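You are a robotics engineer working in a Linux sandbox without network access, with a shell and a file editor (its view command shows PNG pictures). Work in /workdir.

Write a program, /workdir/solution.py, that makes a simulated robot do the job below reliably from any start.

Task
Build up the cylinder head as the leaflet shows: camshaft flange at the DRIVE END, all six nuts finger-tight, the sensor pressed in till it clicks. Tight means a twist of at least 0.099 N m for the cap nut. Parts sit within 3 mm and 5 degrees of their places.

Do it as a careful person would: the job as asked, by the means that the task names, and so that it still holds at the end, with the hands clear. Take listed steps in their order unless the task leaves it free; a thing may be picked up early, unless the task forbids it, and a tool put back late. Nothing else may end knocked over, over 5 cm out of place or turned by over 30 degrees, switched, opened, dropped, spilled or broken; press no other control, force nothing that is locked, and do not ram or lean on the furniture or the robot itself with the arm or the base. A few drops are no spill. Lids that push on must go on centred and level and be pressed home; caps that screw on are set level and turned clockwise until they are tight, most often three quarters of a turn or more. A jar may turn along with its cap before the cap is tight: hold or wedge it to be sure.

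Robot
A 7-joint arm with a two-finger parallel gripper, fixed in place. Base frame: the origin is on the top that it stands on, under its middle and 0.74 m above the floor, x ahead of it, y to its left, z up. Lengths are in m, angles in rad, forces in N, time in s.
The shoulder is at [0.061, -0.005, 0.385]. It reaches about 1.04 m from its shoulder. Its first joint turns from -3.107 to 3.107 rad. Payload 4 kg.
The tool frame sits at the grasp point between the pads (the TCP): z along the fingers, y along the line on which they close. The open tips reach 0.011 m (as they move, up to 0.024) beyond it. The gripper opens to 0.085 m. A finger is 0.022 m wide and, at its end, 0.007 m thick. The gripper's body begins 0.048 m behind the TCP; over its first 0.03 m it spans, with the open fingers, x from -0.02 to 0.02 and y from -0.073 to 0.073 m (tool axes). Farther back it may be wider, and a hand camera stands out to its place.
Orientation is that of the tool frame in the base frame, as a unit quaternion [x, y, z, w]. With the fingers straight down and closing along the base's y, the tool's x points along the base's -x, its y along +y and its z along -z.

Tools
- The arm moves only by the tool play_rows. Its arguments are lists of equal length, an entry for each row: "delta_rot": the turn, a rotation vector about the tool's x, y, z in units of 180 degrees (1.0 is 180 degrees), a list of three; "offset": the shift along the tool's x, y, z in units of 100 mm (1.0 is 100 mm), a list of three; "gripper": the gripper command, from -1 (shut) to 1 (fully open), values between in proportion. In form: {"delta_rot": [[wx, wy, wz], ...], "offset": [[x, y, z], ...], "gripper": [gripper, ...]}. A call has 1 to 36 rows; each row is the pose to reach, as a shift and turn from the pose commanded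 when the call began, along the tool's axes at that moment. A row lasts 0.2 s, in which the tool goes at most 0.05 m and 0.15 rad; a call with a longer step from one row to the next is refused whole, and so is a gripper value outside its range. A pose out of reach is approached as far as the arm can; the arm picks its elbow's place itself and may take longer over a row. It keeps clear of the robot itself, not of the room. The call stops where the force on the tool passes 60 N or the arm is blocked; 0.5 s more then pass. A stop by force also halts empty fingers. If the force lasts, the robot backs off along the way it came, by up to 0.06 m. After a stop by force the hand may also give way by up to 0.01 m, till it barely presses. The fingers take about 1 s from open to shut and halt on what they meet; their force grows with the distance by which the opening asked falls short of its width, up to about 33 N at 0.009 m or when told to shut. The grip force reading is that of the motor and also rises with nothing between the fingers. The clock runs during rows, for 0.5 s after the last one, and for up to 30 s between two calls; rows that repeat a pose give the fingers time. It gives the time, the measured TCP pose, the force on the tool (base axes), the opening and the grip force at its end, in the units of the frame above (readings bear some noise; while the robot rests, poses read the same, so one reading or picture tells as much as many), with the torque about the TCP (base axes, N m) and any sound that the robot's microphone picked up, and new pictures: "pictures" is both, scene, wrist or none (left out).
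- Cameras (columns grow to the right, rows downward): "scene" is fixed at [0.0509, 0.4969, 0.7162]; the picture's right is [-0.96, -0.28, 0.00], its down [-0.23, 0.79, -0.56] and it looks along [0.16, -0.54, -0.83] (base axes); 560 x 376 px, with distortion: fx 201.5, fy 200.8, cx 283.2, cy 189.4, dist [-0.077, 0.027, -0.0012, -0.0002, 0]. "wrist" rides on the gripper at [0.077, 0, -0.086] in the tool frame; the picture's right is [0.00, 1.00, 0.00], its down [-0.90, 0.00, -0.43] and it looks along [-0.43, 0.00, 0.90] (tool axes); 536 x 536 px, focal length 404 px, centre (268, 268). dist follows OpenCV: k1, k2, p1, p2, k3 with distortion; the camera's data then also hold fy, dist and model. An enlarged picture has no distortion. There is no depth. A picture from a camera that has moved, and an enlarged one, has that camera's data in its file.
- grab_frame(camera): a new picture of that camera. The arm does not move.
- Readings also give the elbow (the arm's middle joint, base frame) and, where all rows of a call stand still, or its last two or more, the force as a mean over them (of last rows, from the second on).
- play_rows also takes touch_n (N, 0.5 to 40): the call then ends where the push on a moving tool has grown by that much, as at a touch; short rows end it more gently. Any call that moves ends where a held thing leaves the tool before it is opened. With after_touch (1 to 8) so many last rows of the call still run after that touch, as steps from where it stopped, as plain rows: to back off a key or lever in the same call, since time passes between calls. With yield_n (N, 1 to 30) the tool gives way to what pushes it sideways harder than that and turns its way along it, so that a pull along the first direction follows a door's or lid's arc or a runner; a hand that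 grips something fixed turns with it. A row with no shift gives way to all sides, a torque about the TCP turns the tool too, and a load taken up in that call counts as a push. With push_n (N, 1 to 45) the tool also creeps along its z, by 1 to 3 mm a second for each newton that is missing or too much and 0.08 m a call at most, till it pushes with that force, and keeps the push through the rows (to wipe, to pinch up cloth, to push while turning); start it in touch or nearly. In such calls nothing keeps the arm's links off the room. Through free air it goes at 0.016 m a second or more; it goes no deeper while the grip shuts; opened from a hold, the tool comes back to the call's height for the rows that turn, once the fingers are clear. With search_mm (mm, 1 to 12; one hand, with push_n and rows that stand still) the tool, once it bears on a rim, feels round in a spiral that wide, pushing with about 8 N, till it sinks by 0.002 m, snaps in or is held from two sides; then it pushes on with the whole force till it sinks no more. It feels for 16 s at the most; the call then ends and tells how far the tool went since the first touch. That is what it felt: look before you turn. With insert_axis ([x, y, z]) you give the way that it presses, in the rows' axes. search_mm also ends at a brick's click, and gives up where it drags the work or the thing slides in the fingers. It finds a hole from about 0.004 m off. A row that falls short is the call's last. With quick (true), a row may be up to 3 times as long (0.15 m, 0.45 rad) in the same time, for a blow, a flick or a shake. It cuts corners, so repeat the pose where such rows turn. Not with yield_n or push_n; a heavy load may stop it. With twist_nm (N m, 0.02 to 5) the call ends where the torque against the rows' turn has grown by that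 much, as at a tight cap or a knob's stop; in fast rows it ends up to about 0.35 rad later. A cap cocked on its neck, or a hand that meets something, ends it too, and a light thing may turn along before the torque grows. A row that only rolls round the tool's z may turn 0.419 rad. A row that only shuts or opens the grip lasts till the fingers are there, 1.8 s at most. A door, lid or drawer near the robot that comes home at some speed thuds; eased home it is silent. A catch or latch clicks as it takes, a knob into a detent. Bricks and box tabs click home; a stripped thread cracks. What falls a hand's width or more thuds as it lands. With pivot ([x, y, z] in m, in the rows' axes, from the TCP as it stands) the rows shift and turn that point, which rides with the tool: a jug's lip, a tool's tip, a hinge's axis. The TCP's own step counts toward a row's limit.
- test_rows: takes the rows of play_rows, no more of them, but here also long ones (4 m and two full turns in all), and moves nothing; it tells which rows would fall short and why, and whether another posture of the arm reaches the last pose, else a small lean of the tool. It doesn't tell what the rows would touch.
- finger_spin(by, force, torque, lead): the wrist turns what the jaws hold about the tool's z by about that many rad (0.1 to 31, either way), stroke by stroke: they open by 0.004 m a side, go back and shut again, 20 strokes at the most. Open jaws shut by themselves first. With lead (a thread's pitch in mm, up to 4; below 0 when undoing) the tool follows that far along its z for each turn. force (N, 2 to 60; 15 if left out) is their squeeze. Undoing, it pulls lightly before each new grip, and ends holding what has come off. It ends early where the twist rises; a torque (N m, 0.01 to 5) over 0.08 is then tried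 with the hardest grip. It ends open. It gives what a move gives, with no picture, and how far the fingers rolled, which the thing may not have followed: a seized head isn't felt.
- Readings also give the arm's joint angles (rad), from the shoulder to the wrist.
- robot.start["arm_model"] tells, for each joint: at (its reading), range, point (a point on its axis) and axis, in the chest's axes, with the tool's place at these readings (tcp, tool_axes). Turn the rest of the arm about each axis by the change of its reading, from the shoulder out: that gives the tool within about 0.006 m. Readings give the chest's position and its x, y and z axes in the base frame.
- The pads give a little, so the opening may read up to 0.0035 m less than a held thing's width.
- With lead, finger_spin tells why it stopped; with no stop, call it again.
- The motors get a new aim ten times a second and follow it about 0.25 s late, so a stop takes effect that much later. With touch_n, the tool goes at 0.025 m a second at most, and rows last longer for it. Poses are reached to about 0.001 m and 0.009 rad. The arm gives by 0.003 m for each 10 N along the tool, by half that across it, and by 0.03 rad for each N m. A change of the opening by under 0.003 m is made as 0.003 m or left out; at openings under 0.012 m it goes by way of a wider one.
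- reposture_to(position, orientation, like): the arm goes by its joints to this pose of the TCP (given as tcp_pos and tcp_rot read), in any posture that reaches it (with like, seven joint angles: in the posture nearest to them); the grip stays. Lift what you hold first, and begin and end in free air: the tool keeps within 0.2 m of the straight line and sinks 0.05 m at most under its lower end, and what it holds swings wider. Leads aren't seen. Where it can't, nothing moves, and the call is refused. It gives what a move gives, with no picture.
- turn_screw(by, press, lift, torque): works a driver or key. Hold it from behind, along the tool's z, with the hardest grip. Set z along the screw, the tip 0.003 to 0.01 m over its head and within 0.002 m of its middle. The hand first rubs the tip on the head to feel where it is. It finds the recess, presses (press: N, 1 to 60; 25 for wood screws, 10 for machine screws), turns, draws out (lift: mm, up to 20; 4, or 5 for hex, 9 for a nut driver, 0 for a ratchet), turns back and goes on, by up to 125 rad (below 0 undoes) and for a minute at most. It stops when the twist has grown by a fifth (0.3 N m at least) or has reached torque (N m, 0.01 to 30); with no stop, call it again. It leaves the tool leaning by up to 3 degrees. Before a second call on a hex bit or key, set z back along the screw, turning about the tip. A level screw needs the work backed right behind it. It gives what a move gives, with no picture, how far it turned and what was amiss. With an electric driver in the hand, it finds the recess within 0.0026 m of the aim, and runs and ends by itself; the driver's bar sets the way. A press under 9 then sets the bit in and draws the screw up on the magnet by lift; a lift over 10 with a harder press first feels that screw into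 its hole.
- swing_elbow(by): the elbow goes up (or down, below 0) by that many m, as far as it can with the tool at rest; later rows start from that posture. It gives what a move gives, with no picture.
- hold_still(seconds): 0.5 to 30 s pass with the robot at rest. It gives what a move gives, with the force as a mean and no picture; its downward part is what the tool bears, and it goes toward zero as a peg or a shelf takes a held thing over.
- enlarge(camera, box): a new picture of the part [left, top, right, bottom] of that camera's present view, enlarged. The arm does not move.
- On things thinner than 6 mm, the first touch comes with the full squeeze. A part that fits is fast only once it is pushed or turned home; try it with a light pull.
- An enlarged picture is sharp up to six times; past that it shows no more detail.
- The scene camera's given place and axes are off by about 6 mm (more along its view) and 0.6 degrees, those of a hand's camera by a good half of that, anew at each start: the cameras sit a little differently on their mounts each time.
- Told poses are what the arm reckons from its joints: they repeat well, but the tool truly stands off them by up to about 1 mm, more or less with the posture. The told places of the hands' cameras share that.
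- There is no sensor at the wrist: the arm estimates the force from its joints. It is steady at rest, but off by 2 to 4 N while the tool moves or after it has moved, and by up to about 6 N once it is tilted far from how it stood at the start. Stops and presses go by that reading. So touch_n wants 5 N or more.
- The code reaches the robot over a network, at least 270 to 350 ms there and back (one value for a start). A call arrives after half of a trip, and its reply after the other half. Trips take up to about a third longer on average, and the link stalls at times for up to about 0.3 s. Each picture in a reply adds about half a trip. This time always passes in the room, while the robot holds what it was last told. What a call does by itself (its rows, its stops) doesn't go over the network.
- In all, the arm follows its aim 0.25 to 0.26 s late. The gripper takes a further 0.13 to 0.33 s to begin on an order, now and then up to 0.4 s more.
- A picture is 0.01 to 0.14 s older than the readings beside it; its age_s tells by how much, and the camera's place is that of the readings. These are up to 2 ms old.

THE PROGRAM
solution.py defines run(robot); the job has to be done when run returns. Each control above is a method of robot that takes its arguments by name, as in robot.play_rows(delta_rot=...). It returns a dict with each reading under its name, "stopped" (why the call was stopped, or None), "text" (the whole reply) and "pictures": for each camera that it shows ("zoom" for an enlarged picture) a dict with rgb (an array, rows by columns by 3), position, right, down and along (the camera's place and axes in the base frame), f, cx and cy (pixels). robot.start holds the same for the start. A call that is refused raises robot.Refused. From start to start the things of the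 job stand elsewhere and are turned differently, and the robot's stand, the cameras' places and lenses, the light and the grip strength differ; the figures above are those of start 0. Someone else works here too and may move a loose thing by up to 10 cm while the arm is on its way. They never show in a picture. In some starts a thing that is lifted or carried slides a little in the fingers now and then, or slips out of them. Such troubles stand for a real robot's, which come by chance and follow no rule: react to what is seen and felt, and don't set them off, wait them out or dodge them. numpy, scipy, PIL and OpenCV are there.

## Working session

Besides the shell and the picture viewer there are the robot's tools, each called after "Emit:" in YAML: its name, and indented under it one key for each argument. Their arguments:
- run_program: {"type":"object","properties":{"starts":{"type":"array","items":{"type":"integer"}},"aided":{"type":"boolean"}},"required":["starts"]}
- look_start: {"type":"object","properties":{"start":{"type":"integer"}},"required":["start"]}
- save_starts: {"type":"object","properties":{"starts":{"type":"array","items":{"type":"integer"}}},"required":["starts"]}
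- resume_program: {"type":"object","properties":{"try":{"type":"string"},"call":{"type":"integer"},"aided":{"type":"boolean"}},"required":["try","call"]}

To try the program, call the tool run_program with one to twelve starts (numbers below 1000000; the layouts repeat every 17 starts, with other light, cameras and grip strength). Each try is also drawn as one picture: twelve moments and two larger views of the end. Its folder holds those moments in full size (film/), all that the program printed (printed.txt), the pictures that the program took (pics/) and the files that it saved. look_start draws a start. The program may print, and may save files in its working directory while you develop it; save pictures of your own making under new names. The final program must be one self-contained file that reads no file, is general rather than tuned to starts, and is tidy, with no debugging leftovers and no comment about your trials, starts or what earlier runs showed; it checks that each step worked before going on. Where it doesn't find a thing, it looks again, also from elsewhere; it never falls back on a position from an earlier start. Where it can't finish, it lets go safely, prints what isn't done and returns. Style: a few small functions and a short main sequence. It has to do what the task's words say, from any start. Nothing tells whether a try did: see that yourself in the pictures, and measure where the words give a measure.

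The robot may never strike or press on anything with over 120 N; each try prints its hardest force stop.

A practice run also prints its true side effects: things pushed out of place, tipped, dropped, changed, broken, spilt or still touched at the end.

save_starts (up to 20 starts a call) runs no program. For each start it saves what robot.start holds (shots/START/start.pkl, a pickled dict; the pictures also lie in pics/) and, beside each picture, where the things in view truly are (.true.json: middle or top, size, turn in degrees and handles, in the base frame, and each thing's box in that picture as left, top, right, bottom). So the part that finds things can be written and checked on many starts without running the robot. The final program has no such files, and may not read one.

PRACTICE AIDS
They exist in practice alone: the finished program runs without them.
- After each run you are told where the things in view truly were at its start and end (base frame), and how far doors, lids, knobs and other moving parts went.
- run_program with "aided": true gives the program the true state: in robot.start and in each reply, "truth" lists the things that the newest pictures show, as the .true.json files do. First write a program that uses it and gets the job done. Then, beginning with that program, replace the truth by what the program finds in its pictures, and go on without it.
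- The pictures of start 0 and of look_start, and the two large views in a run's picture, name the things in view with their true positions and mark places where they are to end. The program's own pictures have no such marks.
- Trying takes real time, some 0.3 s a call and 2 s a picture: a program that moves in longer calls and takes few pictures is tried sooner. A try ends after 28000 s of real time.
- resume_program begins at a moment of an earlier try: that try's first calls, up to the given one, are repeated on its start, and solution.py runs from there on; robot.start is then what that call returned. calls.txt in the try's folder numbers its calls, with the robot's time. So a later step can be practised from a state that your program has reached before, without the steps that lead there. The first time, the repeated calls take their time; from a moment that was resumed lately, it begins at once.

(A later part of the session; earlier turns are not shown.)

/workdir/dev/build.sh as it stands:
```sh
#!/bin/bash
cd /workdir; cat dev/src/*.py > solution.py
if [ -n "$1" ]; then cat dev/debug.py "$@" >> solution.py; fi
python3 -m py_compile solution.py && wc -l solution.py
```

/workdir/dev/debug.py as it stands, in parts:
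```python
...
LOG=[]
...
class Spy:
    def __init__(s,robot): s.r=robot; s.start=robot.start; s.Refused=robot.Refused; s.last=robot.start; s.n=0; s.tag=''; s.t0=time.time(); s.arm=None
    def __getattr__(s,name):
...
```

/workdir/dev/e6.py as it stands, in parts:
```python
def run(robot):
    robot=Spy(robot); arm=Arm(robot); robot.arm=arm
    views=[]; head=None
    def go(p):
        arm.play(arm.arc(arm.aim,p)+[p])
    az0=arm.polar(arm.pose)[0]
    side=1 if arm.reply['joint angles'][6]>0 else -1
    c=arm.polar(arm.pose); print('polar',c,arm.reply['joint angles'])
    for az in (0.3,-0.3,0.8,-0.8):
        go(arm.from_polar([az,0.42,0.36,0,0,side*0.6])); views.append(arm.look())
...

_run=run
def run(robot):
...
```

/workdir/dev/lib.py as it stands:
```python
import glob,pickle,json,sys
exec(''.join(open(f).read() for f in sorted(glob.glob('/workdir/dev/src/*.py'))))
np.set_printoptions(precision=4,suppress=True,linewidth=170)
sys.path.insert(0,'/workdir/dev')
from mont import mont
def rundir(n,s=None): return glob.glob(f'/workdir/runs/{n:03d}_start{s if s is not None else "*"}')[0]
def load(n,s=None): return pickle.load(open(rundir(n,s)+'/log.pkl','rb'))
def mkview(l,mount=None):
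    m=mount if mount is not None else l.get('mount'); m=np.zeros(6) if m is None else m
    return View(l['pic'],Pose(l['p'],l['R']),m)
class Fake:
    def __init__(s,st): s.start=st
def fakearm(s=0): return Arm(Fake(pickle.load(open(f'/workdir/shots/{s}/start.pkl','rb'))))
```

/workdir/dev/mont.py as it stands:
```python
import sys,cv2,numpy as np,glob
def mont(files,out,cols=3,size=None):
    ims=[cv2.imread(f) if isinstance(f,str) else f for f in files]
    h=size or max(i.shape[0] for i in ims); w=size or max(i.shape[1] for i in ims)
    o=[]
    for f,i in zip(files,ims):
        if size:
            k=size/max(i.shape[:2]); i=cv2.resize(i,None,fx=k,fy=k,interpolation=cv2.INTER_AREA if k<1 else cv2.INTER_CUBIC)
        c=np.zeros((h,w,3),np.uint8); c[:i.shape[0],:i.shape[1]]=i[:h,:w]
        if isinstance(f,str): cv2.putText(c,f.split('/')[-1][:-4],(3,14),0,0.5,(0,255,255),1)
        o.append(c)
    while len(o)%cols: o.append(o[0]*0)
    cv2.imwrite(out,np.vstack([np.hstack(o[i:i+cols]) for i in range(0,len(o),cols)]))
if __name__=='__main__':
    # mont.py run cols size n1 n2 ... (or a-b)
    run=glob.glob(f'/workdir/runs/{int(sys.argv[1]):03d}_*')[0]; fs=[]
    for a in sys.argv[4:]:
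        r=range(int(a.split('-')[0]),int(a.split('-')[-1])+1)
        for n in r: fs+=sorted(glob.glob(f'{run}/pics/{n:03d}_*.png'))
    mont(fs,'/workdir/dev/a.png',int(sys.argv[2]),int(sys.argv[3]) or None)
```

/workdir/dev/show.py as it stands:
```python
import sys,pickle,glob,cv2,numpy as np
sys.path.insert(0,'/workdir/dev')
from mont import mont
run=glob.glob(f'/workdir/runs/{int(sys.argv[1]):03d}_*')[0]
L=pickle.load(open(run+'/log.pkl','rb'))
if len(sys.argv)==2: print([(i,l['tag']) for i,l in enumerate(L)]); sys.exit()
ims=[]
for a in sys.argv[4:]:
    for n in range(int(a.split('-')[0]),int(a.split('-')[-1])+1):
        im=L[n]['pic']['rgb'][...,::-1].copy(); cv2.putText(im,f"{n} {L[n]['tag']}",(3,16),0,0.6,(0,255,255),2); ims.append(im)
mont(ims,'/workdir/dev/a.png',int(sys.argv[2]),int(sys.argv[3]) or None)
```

Emit:
run_program:
  starts: [0,1,2,3,4,5,6,7,8]
  aided: true

```text
start 0: the program crashed; ended at 5 s after 1 calls; force stops 0; side effects: none; picture: runs/009_start0/film.png
truly, at the start (base frame, m): bucket tappet middle [0.505, -0.169, 0.016], turned -159.0 degrees; bucket tappet middle [0.389, -0.349, 0.013], turned -80.0 degrees; bucket tappet middle [0.433, -0.189, 0.016], turned -93.0 degrees; bucket tappet middle [0.312, -0.278, 0.016], turned -126.0 degrees; bucket tappet middle [0.276, -0.183, 0.016], turned 174.0 degrees; bucket tappet middle [0.54, -0.277, 0.013], turned 99.0 degrees; bucket tappet middle [0.366, -0.203, 0.016], turned 55.0 degrees; bucket tappet middle [0.452, -0.247, 0.016], turned 88.0 degrees; camshaft middle [0.487, 0.122, 0.034], turned 86.0 degrees; bearing cap middle [0.505, 0.463, 0.014], turned -74.0 degrees; bearing cap middle [0.279, 0.572, 0.014], turned -102.0 degrees; bearing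 cap middle [0.464, 0.544, 0.014], turned 39.0 degrees; cap nut middle [0.306, 0.519, 0.009], turned 104.0 degrees; cap nut middle [0.295, 0.638, 0.006], turned -93.0 degrees; cap nut middle [0.487, 0.653, 0.006], turned -98.0 degrees; cap nut middle [0.348, 0.691, 0.006], turned -27.0 degrees
truly, at the end (base frame, m): bucket tappet middle [0.505, -0.169, 0.016], turned -159.0 degrees; bucket tappet middle [0.389, -0.349, 0.013], turned -80.0 degrees; bucket tappet middle [0.433, -0.189, 0.016], turned -93.0 degrees; bucket tappet middle [0.312, -0.278, 0.016], turned -126.0 degrees; bucket tappet middle [0.276, -0.183, 0.016], turned 174.0 degrees; bucket tappet middle [0.54, -0.277, 0.013], turned 99.0 degrees; bucket tappet middle [0.366, -0.203, 0.016], turned 55.0 degrees; bucket tappet middle [0.452, -0.247, 0.016], turned 88.0 degrees; camshaft middle [0.487, 0.122, 0.034], turned 86.0 degrees; bearing cap middle [0.505, 0.463, 0.014], turned -74.0 degrees; bearing cap middle [0.279, 0.572, 0.014], turned -102.0 degrees; bearing cap middle [0.464, 0.544, 0.014], turned 39.0 degrees; cap nut middle [0.419, 0.482, 0.009], turned -143.0 degrees; cap nut middle [0.317, 0.483, 0.009], turned -24.0 degrees; cap nut middle [0.306, 0.519, 0.009], turned 104.0 degrees; cap nut middle [0.295, 0.638, 0.006], turned -93.0 degrees
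Traceback (most recent call last):
  File "solution.py", line 374, in run
    with open('out.txt','w') as f, contextlib.redirect_stdout(f): _run(robot)
                                                                  ~~~~^^^^^^^
  File "solution.py", line 349, in run
    go(arm.from_polar([az,0.42,0.36,0,0,side*0.6])); views.append(arm.look())
    ~~^^^^^^^^^^^^^^^^^^^^^^^^^^^^^^^^^^^^^^^^^^^^^
  File "solution.py", line 344, in go
    arm.play(arm.arc(arm.aim,p)+[p])
    ~~~~~~~~^^^^^^^^^^^^^^^^^^^^^^^^
  File "solution.py", line 277, in play
    self.reply = self.robot.play_rows(
                 ~~~~~~~~~~~~~~~~~~~~^
  File "solution.py", line 334, in f
    if h is not None: e='H'+str((h.inverse()(r['tcp_pos'])*1000).round(1).tolist())
                                 ^^^^^^^^^
AttributeError: 'function' object has no attribute 'inverse'

start 1: the program crashed; ended at 4 s after 1 calls; force stops 0; side effects: none; picture: runs/009_start1/film.png
truly, at the start (base frame, m): bucket tappet middle [0.36, -0.146, 0.016], turned -60.0 degrees; bucket tappet middle [0.498, -0.02, 0.013], turned 10.0 degrees; bucket tappet middle [0.499, -0.193, 0.013], turned 151.0 degrees; bucket tappet middle [0.427, -0.122, 0.016], turned 80.0 degrees; bucket tappet middle [0.383, -0.271, 0.013], turned -2.0 degrees; bucket tappet middle [0.285, -0.314, 0.013], turned -40.0 degrees; bucket tappet middle [0.172, 0.243, 0.013], turned -22.0 degrees; bucket tappet middle [0.145, -0.138, 0.013], turned -25.0 degrees; camshaft middle [0.393, 0.177, 0.034], turned 86.0 degrees; bearing cap middle [0.306, 0.686, 0.013], turned 124.0 degrees; bearing cap middle [0.098, 0.549, 0.011], turned 0.0 degrees; bearing cap middle [0.359, 0.536, 0.014], turned 172.0 degrees; cap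 nut middle [0.245, 0.535, 0.009], turned -104.0 degrees; cap nut middle [0.313, 0.532, 0.009], turned -76.0 degrees; cap nut middle [0.251, 0.622, 0.009], turned 171.0 degrees; cap nut middle [0.304, 0.59, 0.009], turned 102.0 degrees
truly, at the end (base frame, m): bucket tappet middle [0.36, -0.146, 0.016], turned -60.0 degrees; bucket tappet middle [0.498, -0.02, 0.013], turned 10.0 degrees; bucket tappet middle [0.499, -0.193, 0.013], turned 151.0 degrees; bucket tappet middle [0.427, -0.122, 0.016], turned 80.0 degrees; bucket tappet middle [0.383, -0.271, 0.013], turned -2.0 degrees; bucket tappet middle [0.285, -0.314, 0.013], turned -40.0 degrees; bucket tappet middle [0.172, 0.243, 0.013], turned -22.0 degrees; bucket tappet middle [0.145, -0.138, 0.013], turned -25.0 degrees; camshaft middle [0.393, 0.177, 0.034], turned 86.0 degrees; bearing cap middle [0.306, 0.686, 0.013], turned 124.0 degrees; bearing cap middle [0.098, 0.549, 0.011], turned 0.0 degrees; bearing cap middle [0.359, 0.536, 0.014], turned 172.0 degrees; cap nut middle [0.245, 0.535, 0.009], turned -104.0 degrees; cap nut middle [0.313, 0.532, 0.009], turned -76.0 degrees; cap nut middle [0.251, 0.622, 0.009], turned 171.0 degrees; cap nut middle [0.304, 0.59, 0.009], turned 102.0 degrees
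Traceback (most recent call last):
  File "solution.py", line 374, in run
    with open('out.txt','w') as f, contextlib.redirect_stdout(f): _run(robot)
                                                                  ~~~~^^^^^^^
  File "solution.py", line 349, in run
    go(arm.from_polar([az,0.42,0.36,0,0,side*0.6])); views.append(arm.look())
    ~~^^^^^^^^^^^^^^^^^^^^^^^^^^^^^^^^^^^^^^^^^^^^^
  File "solution.py", line 344, in go
    arm.play(arm.arc(arm.aim,p)+[p])
    ~~~~~~~~^^^^^^^^^^^^^^^^^^^^^^^^
  File "solution.py", line 277, in play
    self.reply = self.robot.play_rows(
                 ~~~~~~~~~~~~~~~~~~~~^
  File "solution.py", line 334, in f
    if h is not None: e='H'+str((h.inverse()(r['tcp_pos'])*1000).round(1).tolist())
                                 ^^^^^^^^^
AttributeError: 'function' object has no attribute 'inverse'

start 2: the program crashed; ended at 4 s after 1 calls; force stops 0; side effects: none; picture: runs/009_start2/film.png
truly, at the start (base frame, m): bucket tappet middle [0.245, -0.166, 0.016], turned -172.0 degrees; bucket tappet middle [0.382, -0.226, 0.016], turned 163.0 degrees; bucket tappet middle [0.141, -0.119, 0.013], turned 46.0 degrees; bucket tappet middle [0.446, -0.327, 0.013], turned 39.0 degrees; bucket tappet middle [0.285, -0.238, 0.016], turned 20.0 degrees; bucket tappet middle [0.172, -0.318, 0.013], turned -23.0 degrees; camshaft middle [0.409, 0.182, 0.034], turned 89.0 degrees; bearing cap middle [0.384, 0.729, 0.011], turned -10.0 degrees; bearing cap middle [0.423, 0.504, 0.014], turned 154.0 degrees; bearing cap middle [0.17, 0.428, 0.011], turned 167.0 degrees; cap nut middle [0.338, 0.535, 0.009], turned 132.0 degrees; cap nut middle [0.247, 0.568, 0.009], turned 144.0 degrees; cap nut middle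 [0.393, 0.575, 0.009], turned -180.0 degrees; cap nut middle [0.311, 0.613, 0.009], turned -13.0 degrees; cap nut middle [0.353, 0.595, 0.009], turned -138.0 degrees; cap nut middle [0.223, 0.693, 0.006], turned -173.0 degrees
truly, at the end (base frame, m): bucket tappet middle [0.313, -0.142, 0.016], turned 110.0 degrees; bucket tappet middle [0.245, -0.166, 0.016], turned -172.0 degrees; bucket tappet middle [0.382, -0.226, 0.016], turned 163.0 degrees; bucket tappet middle [0.141, -0.119, 0.013], turned 46.0 degrees; bucket tappet middle [0.446, -0.327, 0.013], turned 39.0 degrees; bucket tappet middle [0.285, -0.238, 0.016], turned 20.0 degrees; bucket tappet middle [0.235, -0.042, 0.016], turned -168.0 degrees; bucket tappet middle [0.172, -0.318, 0.013], turned -23.0 degrees; camshaft middle [0.409, 0.182, 0.034], turned 89.0 degrees; bearing cap middle [0.384, 0.729, 0.011], turned -10.0 degrees; bearing cap middle [0.423, 0.504, 0.014], turned 154.0 degrees; bearing cap middle [0.17, 0.428, 0.011], turned 167.0 degrees; cap nut middle [0.338, 0.535, 0.009], turned 132.0 degrees; cap nut middle [0.247, 0.568, 0.009], turned 144.0 degrees; cap nut middle [0.393, 0.575, 0.009], turned -180.0 degrees; cap nut middle [0.311, 0.613, 0.009], turned -13.0 degrees
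Traceback (most recent call last):
  File "solution.py", line 374, in run
    with open('out.txt','w') as f, contextlib.redirect_stdout(f): _run(robot)
                                                                  ~~~~^^^^^^^
  File "solution.py", line 349, in run
    go(arm.from_polar([az,0.42,0.36,0,0,side*0.6])); views.append(arm.look())
    ~~^^^^^^^^^^^^^^^^^^^^^^^^^^^^^^^^^^^^^^^^^^^^^
  File "solution.py", line 344, in go
    arm.play(arm.arc(arm.aim,p)+[p])
    ~~~~~~~~^^^^^^^^^^^^^^^^^^^^^^^^
  File "solution.py", line 277, in play
    self.reply = self.robot.play_rows(
                 ~~~~~~~~~~~~~~~~~~~~^
  File "solution.py", line 334, in f
    if h is not None: e='H'+str((h.inverse()(r['tcp_pos'])*1000).round(1).tolist())
                                 ^^^^^^^^^
AttributeError: 'function' object has no attribute 'inverse'

start 3: the program crashed; ended at 5 s after 1 calls; force stops 0; side effects: none; picture: runs/009_start3/film.png
truly, at the start (base frame, m): bucket tappet middle [0.554, -0.235, 0.013], turned -45.0 degrees; bucket tappet middle [0.403, -0.119, 0.016], turned 8.0 degrees; bucket tappet middle [0.228, -0.09, 0.013], turned 43.0 degrees; bucket tappet middle [0.273, -0.354, 0.013], turned -27.0 degrees; bucket tappet middle [0.418, -0.191, 0.016], turned -12.0 degrees; bucket tappet middle [0.547, -0.119, 0.013], turned 39.0 degrees; bucket tappet middle [0.393, -0.247, 0.016], turned -26.0 degrees; bucket tappet middle [0.461, -0.346, 0.013], turned -126.0 degrees; camshaft middle [0.519, 0.188, 0.034], turned 91.0 degrees; bearing cap middle [0.16, 0.58, 0.011], turned -20.0 degrees; bearing cap middle [0.466, 0.487, 0.014], turned 33.0 degrees; bearing cap middle [0.398, 0.402, 0.013], turned -62.0 degrees; cap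 nut middle [0.355, 0.619, 0.006], turned -173.0 degrees; camshaft sensor middle [0.303, -0.207, 0.014], turned 115.0 degrees
truly, at the end (base frame, m): bucket tappet middle [0.554, -0.235, 0.013], turned -45.0 degrees; bucket tappet middle [0.403, -0.119, 0.016], turned 8.0 degrees; bucket tappet middle [0.228, -0.09, 0.013], turned 43.0 degrees; bucket tappet middle [0.273, -0.354, 0.013], turned -27.0 degrees; bucket tappet middle [0.418, -0.191, 0.016], turned -12.0 degrees; bucket tappet middle [0.547, -0.119, 0.013], turned 39.0 degrees; bucket tappet middle [0.393, -0.247, 0.016], turned -26.0 degrees; bucket tappet middle [0.461, -0.346, 0.013], turned -126.0 degrees; camshaft middle [0.519, 0.188, 0.034], turned 91.0 degrees; bearing cap middle [0.16, 0.58, 0.011], turned -20.0 degrees; bearing cap middle [0.466, 0.487, 0.014], turned 33.0 degrees; bearing cap middle [0.398, 0.402, 0.013], turned -62.0 degrees; cap nut middle [0.295, 0.492, 0.009], turned 114.0 degrees; cap nut middle [0.128, 0.381, 0.006], turned -72.0 degrees; cap nut middle [0.407, 0.469, 0.009], turned 145.0 degrees; cap nut middle [0.355, 0.619, 0.006], turned -173.0 degrees
Traceback (most recent call last):
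  File "solution.py", line 374, in run
    with open('out.txt','w') as f, contextlib.redirect_stdout(f): _run(robot)
                                                                  ~~~~^^^^^^^
  File "solution.py", line 349, in run
    go(arm.from_polar([az,0.42,0.36,0,0,side*0.6])); views.append(arm.look())
    ~~^^^^^^^^^^^^^^^^^^^^^^^^^^^^^^^^^^^^^^^^^^^^^
  File "solution.py", line 344, in go
    arm.play(arm.arc(arm.aim,p)+[p])
    ~~~~~~~~^^^^^^^^^^^^^^^^^^^^^^^^
  File "solution.py", line 277, in play
    self.reply = self.robot.play_rows(
                 ~~~~~~~~~~~~~~~~~~~~^
  File "solution.py", line 334, in f
    if h is not None: e='H'+str((h.inverse()(r['tcp_pos'])*1000).round(1).tolist())
                                 ^^^^^^^^^
AttributeError: 'function' object has no attribute 'inverse'

start 4: the program crashed; ended at 4 s after 1 calls; force stops 0; side effects: none; picture: runs/009_start4/film.png
truly, at the start (base frame, m): bucket tappet middle [0.23, -0.418, 0.016], turned -53.0 degrees; bucket tappet middle [-0.052, -0.384, 0.013], turned 118.0 degrees; bucket tappet middle [0.16, -0.444, 0.016], turned -11.0 degrees; bucket tappet middle [0.054, -0.567, 0.013], turned 179.0 degrees; bucket tappet middle [0.039, -0.272, 0.013], turned 71.0 degrees; bucket tappet middle [-0.058, -0.496, 0.013], turned 156.0 degrees; bucket tappet middle [0.092, -0.383, 0.016], turned 91.0 degrees; bucket tappet middle [0.115, -0.6, 0.013], turned -72.0 degrees; camshaft middle [0.43, -0.245, 0.034], turned 57.0 degrees; bearing cap middle [0.673, 0.285, 0.011], turned -36.0 degrees; bearing cap middle [0.657, 0.198, 0.014], turned 38.0 degrees; bearing cap middle [0.662, 0.031, 0.014], turned 157.0 degrees; cap nut middle [0.608, 0.057, 0.009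], turned -168.0 degrees; cap nut middle [0.435, 0.121, 0.006], turned 45.0 degrees; cap nut middle [0.543, 0.103, 0.009], turned 67.0 degrees; cap nut middle [0.58, 0.089, 0.009], turned 49.0 degrees
truly, at the end (base frame, m): bucket tappet middle [0.23, -0.418, 0.016], turned -53.0 degrees; bucket tappet middle [-0.052, -0.384, 0.013], turned 118.0 degrees; bucket tappet middle [0.16, -0.444, 0.016], turned -11.0 degrees; bucket tappet middle [0.054, -0.567, 0.013], turned 179.0 degrees; bucket tappet middle [0.039, -0.272, 0.013], turned 71.0 degrees; bucket tappet middle [-0.058, -0.496, 0.013], turned 156.0 degrees; bucket tappet middle [0.092, -0.383, 0.016], turned 91.0 degrees; bucket tappet middle [0.115, -0.6, 0.013], turned -72.0 degrees; camshaft middle [0.43, -0.245, 0.034], turned 57.0 degrees; bearing cap middle [0.673, 0.285, 0.011], turned -36.0 degrees; bearing cap middle [0.657, 0.198, 0.014], turned 38.0 degrees; bearing cap middle [0.662, 0.031, 0.014], turned 157.0 degrees; cap nut middle [0.608, 0.057, 0.009], turned -168.0 degrees; cap nut middle [0.435, 0.121, 0.006], turned 45.0 degrees; cap nut middle [0.543, 0.103, 0.009], turned 67.0 degrees; cap nut middle [0.58, 0.089, 0.009], turned 49.0 degrees
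Traceback (most recent call last):
  File "solution.py", line 374, in run
    with open('out.txt','w') as f, contextlib.redirect_stdout(f): _run(robot)
                                                                  ~~~~^^^^^^^
  File "solution.py", line 349, in run
    go(arm.from_polar([az,0.42,0.36,0,0,side*0.6])); views.append(arm.look())
    ~~^^^^^^^^^^^^^^^^^^^^^^^^^^^^^^^^^^^^^^^^^^^^^
  File "solution.py", line 344, in go
    arm.play(arm.arc(arm.aim,p)+[p])
    ~~~~~~~~^^^^^^^^^^^^^^^^^^^^^^^^
  File "solution.py", line 277, in play
    self.reply = self.robot.play_rows(
                 ~~~~~~~~~~~~~~~~~~~~^
  File "solution.py", line 334, in f
    if h is not None: e='H'+str((h.inverse()(r['tcp_pos'])*1000).round(1).tolist())
                                 ^^^^^^^^^
AttributeError: 'function' object has no attribute 'inverse'

start 5: the program crashed; ended at 4 s after 1 calls; force stops 0; side effects: none; picture: runs/009_start5/film.png
truly, at the start (base frame, m): bucket tappet middle [0.35, -0.085, 0.016], turned 35.0 degrees; bucket tappet middle [0.349, -0.184, 0.016], turned -6.0 degrees; bucket tappet middle [0.356, -0.279, 0.013], turned -125.0 degrees; bucket tappet middle [0.408, -0.023, 0.013], turned 139.0 degrees; bucket tappet middle [0.443, -0.273, 0.013], turned -67.0 degrees; bucket tappet middle [0.306, -0.265, 0.013], turned 1.0 degrees; bucket tappet middle [0.195, -0.11, 0.014], turned -38.0 degrees; bucket tappet middle [0.242, -0.255, 0.015], turned 90.0 degrees; camshaft middle [0.502, 0.21, 0.021], turned 92.0 degrees; bearing cap middle [0.359, 0.44, 0.013], turned 10.0 degrees; bearing cap middle [0.288, 0.679, 0.013], turned 148.0 degrees; bearing cap middle [0.189, 0.5, 0.011], turned -5.0 degrees; cap nut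 middle [0.367, 0.653, 0.009], turned -81.0 degrees; camshaft sensor middle [0.389, 0.087, 0.011], turned -38.0 degrees; camshaft rest middle [0.44, 0.211, 0.019], turned 90.0 degrees; sensor stand middle [0.292, -0.077, 0.012], turned 90.0 degrees
truly, at the end (base frame, m): bucket tappet middle [0.35, -0.085, 0.016], turned 35.0 degrees; bucket tappet middle [0.349, -0.184, 0.016], turned -6.0 degrees; bucket tappet middle [0.356, -0.279, 0.013], turned -125.0 degrees; bucket tappet middle [0.408, -0.023, 0.013], turned 139.0 degrees; bucket tappet middle [0.443, -0.273, 0.013], turned -67.0 degrees; bucket tappet middle [0.306, -0.265, 0.013], turned 1.0 degrees; bucket tappet middle [0.195, -0.11, 0.014], turned -38.0 degrees; bucket tappet middle [0.242, -0.255, 0.015], turned 90.0 degrees; camshaft middle [0.502, 0.21, 0.021], turned 92.0 degrees; bearing cap middle [0.359, 0.44, 0.013], turned 10.0 degrees; bearing cap middle [0.288, 0.679, 0.013], turned 148.0 degrees; bearing cap middle [0.189, 0.5, 0.011], turned -5.0 degrees; cap nut middle [0.367, 0.653, 0.009], turned -81.0 degrees; camshaft sensor middle [0.389, 0.087, 0.011], turned -38.0 degrees; camshaft rest middle [0.44, 0.211, 0.019], turned 90.0 degrees; sensor stand middle [0.292, -0.077, 0.012], turned 90.0 degrees
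Traceback (most recent call last):
  File "solution.py", line 374, in run
    with open('out.txt','w') as f, contextlib.redirect_stdout(f): _run(robot)
                                                                  ~~~~^^^^^^^
  File "solution.py", line 349, in run
    go(arm.from_polar([az,0.42,0.36,0,0,side*0.6])); views.append(arm.look())
    ~~^^^^^^^^^^^^^^^^^^^^^^^^^^^^^^^^^^^^^^^^^^^^^
  File "solution.py", line 344, in go
    arm.play(arm.arc(arm.aim,p)+[p])
    ~~~~~~~~^^^^^^^^^^^^^^^^^^^^^^^^
  File "solution.py", line 277, in play
    self.reply = self.robot.play_rows(
                 ~~~~~~~~~~~~~~~~~~~~^
  File "solution.py", line 334, in f
    if h is not None: e='H'+str((h.inverse()(r['tcp_pos'])*1000).round(1).tolist())
                                 ^^^^^^^^^
AttributeError: 'function' object has no attribute 'inverse'

start 6: the program crashed; ended at 4 s after 1 calls; force stops 0; side effects: none; picture: runs/009_start6/film.png
truly, at the start (base frame, m): bucket tappet middle [0.512, -0.235, 0.013], turned -58.0 degrees; bucket tappet middle [0.392, -0.046, 0.016], turned -86.0 degrees; bucket tappet middle [0.468, -0.1, 0.016], turned 102.0 degrees; bucket tappet middle [0.34, -0.138, 0.016], turned 154.0 degrees; bucket tappet middle [0.197, -0.23, 0.013], turned -148.0 degrees; bucket tappet middle [0.402, -0.129, 0.016], turned 166.0 degrees; bucket tappet middle [0.545, -0.08, 0.013], turned 14.0 degrees; bucket tappet middle [0.43, -0.253, 0.013], turned -22.0 degrees; camshaft middle [0.476, 0.246, 0.034], turned 98.0 degrees; bearing cap middle [0.374, 0.547, 0.014], turned -60.0 degrees; bearing cap middle [0.355, 0.77, 0.011], turned -111.0 degrees; bearing cap middle [0.252, 0.744, 0.011], turned -127.0 degrees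; camshaft sensor middle [0.147, -0.017, 0.011], turned -14.0 degrees; sensor stand middle [0.342, -0.027, 0.012], turned 90.0 degrees; camshaft rest middle [0.475, 0.256, 0.019], turned 98.0 degrees
truly, at the end (base frame, m): bucket tappet middle [0.512, -0.235, 0.013], turned -58.0 degrees; bucket tappet middle [0.392, -0.046, 0.016], turned -86.0 degrees; bucket tappet middle [0.468, -0.1, 0.016], turned 102.0 degrees; bucket tappet middle [0.34, -0.138, 0.016], turned 154.0 degrees; bucket tappet middle [0.197, -0.23, 0.013], turned -148.0 degrees; bucket tappet middle [0.402, -0.129, 0.016], turned 166.0 degrees; bucket tappet middle [0.545, -0.08, 0.013], turned 14.0 degrees; bucket tappet middle [0.43, -0.253, 0.013], turned -22.0 degrees; camshaft middle [0.476, 0.246, 0.034], turned 98.0 degrees; bearing cap middle [0.374, 0.547, 0.014], turned -60.0 degrees; bearing cap middle [0.355, 0.77, 0.011], turned -111.0 degrees; bearing cap middle [0.252, 0.744, 0.011], turned -127.0 degrees; camshaft sensor middle [0.147, -0.017, 0.011], turned -14.0 degrees; camshaft rest middle [0.475, 0.256, 0.019], turned 98.0 degrees; sensor stand middle [0.342, -0.027, 0.012], turned 90.0 degrees
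Traceback (most recent call last):
  File "solution.py", line 374, in run
    with open('out.txt','w') as f, contextlib.redirect_stdout(f): _run(robot)
                                                                  ~~~~^^^^^^^
  File "solution.py", line 349, in run
    go(arm.from_polar([az,0.42,0.36,0,0,side*0.6])); views.append(arm.look())
    ~~^^^^^^^^^^^^^^^^^^^^^^^^^^^^^^^^^^^^^^^^^^^^^
  File "solution.py", line 344, in go
    arm.play(arm.arc(arm.aim,p)+[p])
    ~~~~~~~~^^^^^^^^^^^^^^^^^^^^^^^^
  File "solution.py", line 277, in play
    self.reply = self.robot.play_rows(
                 ~~~~~~~~~~~~~~~~~~~~^
  File "solution.py", line 334, in f
    if h is not None: e='H'+str((h.inverse()(r['tcp_pos'])*1000).round(1).tolist())
                                 ^^^^^^^^^
AttributeError: 'function' object has no attribute 'inverse'

start 7: the program crashed; ended at 4 s after 1 calls; force stops 0; side effects: none; picture: runs/009_start7/film.png
truly, at the start (base frame, m): bucket tappet middle [0.449, -0.026, 0.016], turned 147.0 degrees; bucket tappet middle [0.2, -0.011, 0.013], turned -89.0 degrees; bucket tappet middle [0.41, 0.052, 0.013], turned -152.0 degrees; bucket tappet middle [0.357, -0.23, 0.013], turned -48.0 degrees; bucket tappet middle [0.427, -0.094, 0.016], turned -123.0 degrees; bucket tappet middle [0.529, -0.073, 0.015], turned -171.0 degrees; bucket tappet middle [0.36, -0.142, 0.016], turned 124.0 degrees; bucket tappet middle [0.413, 0.136, 0.013], turned 13.0 degrees; camshaft middle [0.506, 0.24, 0.034], turned 86.0 degrees; bearing cap middle [0.45, 0.517, 0.013], turned 23.0 degrees; bearing cap middle [0.181, 0.38, 0.011], turned -94.0 degrees; bearing cap middle [0.402, 0.791, 0.011], turned -165.0 degrees; cap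 nut middle [0.373, 0.549, 0.009], turned 88.0 degrees; cap nut middle [0.187, 0.735, 0.006], turned -50.0 degrees; camshaft sensor middle [0.32, -0.082, 0.014], turned -3.0 degrees; camshaft rest middle [0.507, 0.25, 0.019], turned 86.0 degrees
truly, at the end (base frame, m): bucket tappet middle [0.449, -0.026, 0.016], turned 147.0 degrees; bucket tappet middle [0.2, -0.011, 0.013], turned -89.0 degrees; bucket tappet middle [0.41, 0.052, 0.013], turned -152.0 degrees; bucket tappet middle [0.357, -0.23, 0.013], turned -48.0 degrees; bucket tappet middle [0.427, -0.094, 0.016], turned -123.0 degrees; bucket tappet middle [0.529, -0.073, 0.015], turned -171.0 degrees; bucket tappet middle [0.36, -0.142, 0.016], turned 124.0 degrees; bucket tappet middle [0.413, 0.136, 0.013], turned 13.0 degrees; camshaft middle [0.506, 0.24, 0.034], turned 86.0 degrees; bearing cap middle [0.45, 0.517, 0.013], turned 23.0 degrees; bearing cap middle [0.181, 0.38, 0.011], turned -94.0 degrees; bearing cap middle [0.402, 0.791, 0.011], turned -165.0 degrees; cap nut middle [0.187, 0.735, 0.006], turned -50.0 degrees; camshaft sensor middle [0.32, -0.082, 0.014], turned -3.0 degrees; camshaft rest middle [0.507, 0.25, 0.019], turned 86.0 degrees; sensor stand middle [0.342, -0.027, 0.012], turned 90.0 degrees
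Traceback (most recent call last):
  File "solution.py", line 374, in run
    with open('out.txt','w') as f, contextlib.redirect_stdout(f): _run(robot)
                                                                  ~~~~^^^^^^^
  File "solution.py", line 349, in run
    go(arm.from_polar([az,0.42,0.36,0,0,side*0.6])); views.append(arm.look())
    ~~^^^^^^^^^^^^^^^^^^^^^^^^^^^^^^^^^^^^^^^^^^^^^
  File "solution.py", line 344, in go
    arm.play(arm.arc(arm.aim,p)+[p])
    ~~~~~~~~^^^^^^^^^^^^^^^^^^^^^^^^
  File "solution.py", line 277, in play
    self.reply = self.robot.play_rows(
                 ~~~~~~~~~~~~~~~~~~~~^
  File "solution.py", line 334, in f
    if h is not None: e='H'+str((h.inverse()(r['tcp_pos'])*1000).round(1).tolist())
                                 ^^^^^^^^^
AttributeError: 'function' object has no attribute 'inverse'

start 8: the program crashed; ended at 5 s after 1 calls; force stops 0; side effects: none; picture: runs/009_start8/film.png
truly, at the start (base frame, m): bucket tappet middle [0.418, -0.262, 0.013], turned -104.0 degrees; bucket tappet middle [0.435, -0.099, 0.016], turned -57.0 degrees; bucket tappet middle [0.328, -0.083, 0.016], turned -120.0 degrees; bucket tappet middle [0.414, 0.023, 0.013], turned 174.0 degrees; bucket tappet middle [0.514, -0.245, 0.013], turned -21.0 degrees; bucket tappet middle [0.27, -0.265, 0.013], turned -116.0 degrees; bucket tappet middle [0.166, -0.115, 0.013], turned -45.0 degrees; bucket tappet middle [0.429, 0.164, 0.013], turned 107.0 degrees; camshaft middle [0.506, 0.246, 0.034], turned 93.0 degrees; bearing cap middle [0.242, 0.698, 0.013], turned 42.0 degrees; bearing cap middle [0.359, 0.754, 0.011], turned 178.0 degrees; bearing cap middle [0.415, 0.49, 0.013], turned 14.0 degrees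; cap nut middle [0.309, 0.667, 0.009], turned 174.0 degrees; cap nut middle [0.176, 0.625, 0.006], turned -157.0 degrees; camshaft sensor middle [0.237, 0.031, 0.011], turned -132.0 degrees; sensor stand middle [0.342, -0.027, 0.012], turned 90.0 degrees
truly, at the end (base frame, m): bucket tappet middle [0.418, -0.262, 0.013], turned -104.0 degrees; bucket tappet middle [0.435, -0.099, 0.016], turned -57.0 degrees; bucket tappet middle [0.328, -0.083, 0.016], turned -120.0 degrees; bucket tappet middle [0.414, 0.023, 0.013], turned 174.0 degrees; bucket tappet middle [0.514, -0.245, 0.013], turned -21.0 degrees; bucket tappet middle [0.27, -0.265, 0.013], turned -116.0 degrees; bucket tappet middle [0.166, -0.115, 0.013], turned -45.0 degrees; bucket tappet middle [0.429, 0.164, 0.013], turned 107.0 degrees; camshaft middle [0.506, 0.246, 0.034], turned 93.0 degrees; bearing cap middle [0.242, 0.698, 0.013], turned 42.0 degrees; bearing cap middle [0.359, 0.754, 0.011], turned 178.0 degrees; bearing cap middle [0.415, 0.49, 0.013], turned 14.0 degrees; cap nut middle [0.309, 0.667, 0.009], turned 174.0 degrees; cap nut middle [0.176, 0.625, 0.006], turned -157.0 degrees; camshaft sensor middle [0.237, 0.031, 0.011], turned -132.0 degrees; camshaft rest middle [0.505, 0.256, 0.019], turned 93.0 degrees
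Traceback (most recent call last):
  File "solution.py", line 374, in run
    with open('out.txt','w') as f, contextlib.redirect_stdout(f): _run(robot)
                                                                  ~~~~^^^^^^^
  File "solution.py", line 349, in run
    go(arm.from_polar([az,0.42,0.36,0,0,side*0.6])); views.append(arm.look())
    ~~^^^^^^^^^^^^^^^^^^^^^^^^^^^^^^^^^^^^^^^^^^^^^
  File "solution.py", line 344, in go
    arm.play(arm.arc(arm.aim,p)+[p])
    ~~~~~~~~^^^^^^^^^^^^^^^^^^^^^^^^
  File "solution.py", line 277, in play
    self.reply = self.robot.play_rows(
                 ~~~~~~~~~~~~~~~~~~~~^
  File "solution.py", line 334, in f
    if h is not None: e='H'+str((h.inverse()(r['tcp_pos'])*1000).round(1).tolist())
                                 ^^^^^^^^^
AttributeError: 'function' object has no attribute 'inverse'
```

```bash
cd /workdir; for s in 0 1 2 3 4 5 6 7 8; do echo $s $(grep ^cal runs/009_start$s/out.txt|tail -1) $(grep -c -e 'short' -e 'stop' runs/009_start$s/out.txt) $(grep 'no view' runs/009_start$s/out.txt); done
```

```text
0 0
1 0
2 0
3 0
4 0
5 0
6 0
7 0
8 0
```

```bash
cd /workdir
sed -i "s/s.arm=None$/s.arm=None; s.head=None/" dev/debug.py
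python3 - <<'E'
s=open('/workdir/dev/e6.py').read()
s=s[:s.index('_run=run')]
open('/workdir/dev/e6.py','w').write(s)
E
cat > dev/quiet.py <<'E'
_run=run
def run(robot):
    import contextlib,traceback
    spy=Spy(robot); tb=None
    with open('out.txt','w',buffering=1) as f, contextlib.redirect_stdout(f):
        try: _run(spy)
        except Exception: tb=traceback.format_exc(); print(tb)
    LOG.append(dict(tag='meta',start=robot.start,head=None if spy.head is None else (spy.head.pos,spy.head.rot),mount=None if spy.arm is None else spy.arm.mount))
    pickle.dump(LOG,open('log.pkl','wb'))
    L=[l for l in open('out.txt') if not l.startswith(' ')]
    print(''.join(L[-8:])[-700:], 'real',round(time.time()-spy.t0))
E
sed -i 's/robot=Spy(robot); //; s/    save(head.*/    robot.head=head/' dev/e6.py
sed -i 's#cat dev/debug.py "$@" >>#cat dev/debug.py "$@" dev/quiet.py >>#' dev/build.sh; dev/build.sh dev/e6.py
```

```text
381 solution.py
```

Emit:
run_program:
  starts: [1]
  aided: true

```text
start 1: the program ran to its end; ended at 53 s after 30 calls; force stops 0; side effects: none; picture: runs/010_start1/film.png
truly, at the start (base frame, m): bucket tappet middle [0.36, -0.146, 0.016], turned -60.0 degrees; bucket tappet middle [0.498, -0.02, 0.013], turned 10.0 degrees; bucket tappet middle [0.499, -0.193, 0.013], turned 151.0 degrees; bucket tappet middle [0.427, -0.122, 0.016], turned 80.0 degrees; bucket tappet middle [0.383, -0.271, 0.013], turned -2.0 degrees; bucket tappet middle [0.285, -0.314, 0.013], turned -40.0 degrees; bucket tappet middle [0.172, 0.243, 0.013], turned -22.0 degrees; bucket tappet middle [0.145, -0.138, 0.013], turned -25.0 degrees; camshaft middle [0.393, 0.177, 0.034], turned 86.0 degrees; bearing cap middle [0.306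, 0.686, 0.013], turned 124.0 degrees; bearing cap middle [0.098, 0.549, 0.011], turned 0.0 degrees; bearing cap middle [0.359, 0.536, 0.014], turned 172.0 degrees; cap nut middle [0.245, 0.535, 0.009], turned -104.0 degrees; cap nut middle [0.313, 0.532, 0.009], turned -76.0 degrees; cap nut middle [0.251, 0.622, 0.009], turned 171.0 degrees; cap nut middle [0.304, 0.59, 0.009], turned 102.0 degrees
truly, at the end (base frame, m): bucket tappet middle [0.36, -0.146, 0.016], turned -60.0 degrees; bucket tappet middle [0.498, -0.02, 0.013], turned 10.0 degrees; bucket tappet middle [0.499, -0.193, 0.013], turned 151.0 degrees; bucket tappet middle [0.427, -0.122, 0.016], turned 80.0 degrees; bucket tappet middle [0.383, -0.271, 0.013], turned -2.0 degrees; bucket tappet middle [0.285, -0.314, 0.013], turned -40.0 degrees; bucket tappet middle [0.172, 0.243, 0.013], turned -22.0 degrees; bucket tappet middle [0.145, -0.138, 0.013], turned -25.0 degrees; camshaft middle [0.393, 0.177, 0.034], turned 86.0 degrees; bearing cap middle [0.306, 0.686, 0.013], turned 124.0 degrees; bearing cap middle [0.098, 0.549, 0.011], turned 0.0 degrees; bearing cap middle [0.359, 0.536, 0.014], turned 172.0 degrees; cap nut middle [0.245, 0.535, 0.009], turned -104.0 degrees; cap nut middle [0.313, 0.532, 0.009], turned -76.0 degrees; cap nut middle [0.251, 0.622, 0.009], turned 171.0 degrees; cap nut middle [0.304, 0.59, 0.009], turned 102.0 degrees
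polar [ 0.6142  0.4865  0.4107  0.     -0.      2.5274] [0.459, 0.445, -0.248, 1.283, 0.106, 1.424, 2.442]
rough [ 0.277   0.2104 -0.    ] -1.5742490226274966
cal [ 0.2751  0.2102 -0.    ] -90.01329392622772 [-0.0006  0.0011 -0.0007  0.0017 -0.0026 -0.0028] 0.06226059300001907
cal [ 0.2751  0.2102 -0.    ] -89.96648501183947 [-0.0005  0.0013 -0.0007  0.0025 -0.0027 -0.0036] 0.08741471850633786
 real 30
```

```bash
cd /workdir; grep -v pic runs/010_start1/out.txt | cut -c1-200 | sed -n 2,20p; python3 dev/show.py 10 5 320 0-12
```

```text
  [1] play_rows {'n': 17} t4.1 p[0.4616, 0.1236, 0.3597]  F[2.8, 0.4, 0.3] w0.0852 g0.1 j3=0.2 j7=0.7 
  [3] play_rows {'n': 7} t6.9 p[0.4607, -0.1253, 0.3596]  F[2.0, 0.6, 0.7] w0.0852 g0.1 j3=0.5 j7=0.8 
  [5] play_rows {'n': 11} t10.4 p[0.3525, 0.3014, 0.3604]  F[0.9, -0.6, 1.6] w0.0852 g0.1 j3=0.0 j7=0.6 
rough [ 0.277   0.2104 -0.    ] -1.5742490226274966
  [7] play_rows {'n': 13} t14.4 p[0.2767, 0.2102, 0.2899]  F[2.6, -0.4, 0.5] w0.0852 g0.1 j3=-0.3 j7=2.1 
  [9] play_rows {'n': 12} t18.3 p[0.2772, 0.2101, 0.2898]  F[2.7, 1.2, 0.3] w0.0852 g0.0 j3=-0.1 j7=0.7 
  [11] play_rows {'n': 12} t22.1 p[0.2771, 0.2103, 0.29]  F[1.1, 0.3, -0.3] w0.0852 g0.1 j3=0.1 j7=-0.7 
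  [13] play_rows {'n': 12} t25.9 p[0.2774, 0.2099, 0.2899]  F[-0.1, -0.5, 0.3] w0.0852 g0.1 j3=0.3 j7=-2.1 
cal [ 0.2751  0.2102 -0.    ] -90.01329392622772 [-0.0006  0.0011 -0.0007  0.0017 -0.0026 -0.0028] 0.06226059300001907
  [15] play_rows {'n': 9} t29.7 p[0.4207, 0.529, 0.3094]  F[0.8, -1.0, 1.3] w0.0852 g0.1 j3=0.2 j7=-1.8 
  [17] play_rows {'n': 9} t32.9 p[0.2962, 0.6973, 0.3095]  F[2.8, -2.9, 1.1] w0.0852 g0.1 j3=0.0 j7=-1.1 
  [19] play_rows {'n': 7} t36.1 p[0.1193, 0.5217, 0.3093]  F[1.8, 0.5, 0.3] w0.0852 g0.0 j3=-0.1 j7=-1.4 
  [21] play_rows {'n': 6} t39.6 p[0.0853, 0.3263, 0.3086]  F[2.4, -1.1, 0.6] w0.0852 g0.1 j3=-0.7 j7=-1.8 out of reach, approached as far as the arm can: row 5 (row 5: the arm would meet the robot's b
  [23] play_rows {'n': 7} t41.2 p[0.085, 0.3268, 0.3085]  F[2.5, -1.1, 0.4] w0.0852 g0.0 j3=-0.7 j7=-1.8 out of reach, approached as far as the arm can: row 1 (row 1: the arm would meet the robot's bo
  [25] play_rows {'n': 19} t46.4 p[0.1817, -0.1599, 0.3101]  F[2.2, -0.8, 0.0] w0.0852 g0.0 j3=0.3 j7=-2.1 
  [27] play_rows {'n': 7} t49.2 p[0.3973, -0.1803, 0.3114]  F[2.1, -1.0, 0.7] w0.0852 g0.0 j3=0.3 j7=-1.5 
  [29] play_rows {'n': 8} t52.3 p[0.4069, 0.1255, 0.3115]  F[2.3, -1.6, 1.3] w0.0852 g0.0 j3=-0.1 j7=-1.7 
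cal [ 0.2751  0.2102 -0.    ] -89.96648501183947 [-0.0005  0.0013 -0.0007  0.0025 -0.0027 -0.0036] 0.08741471850633786
```

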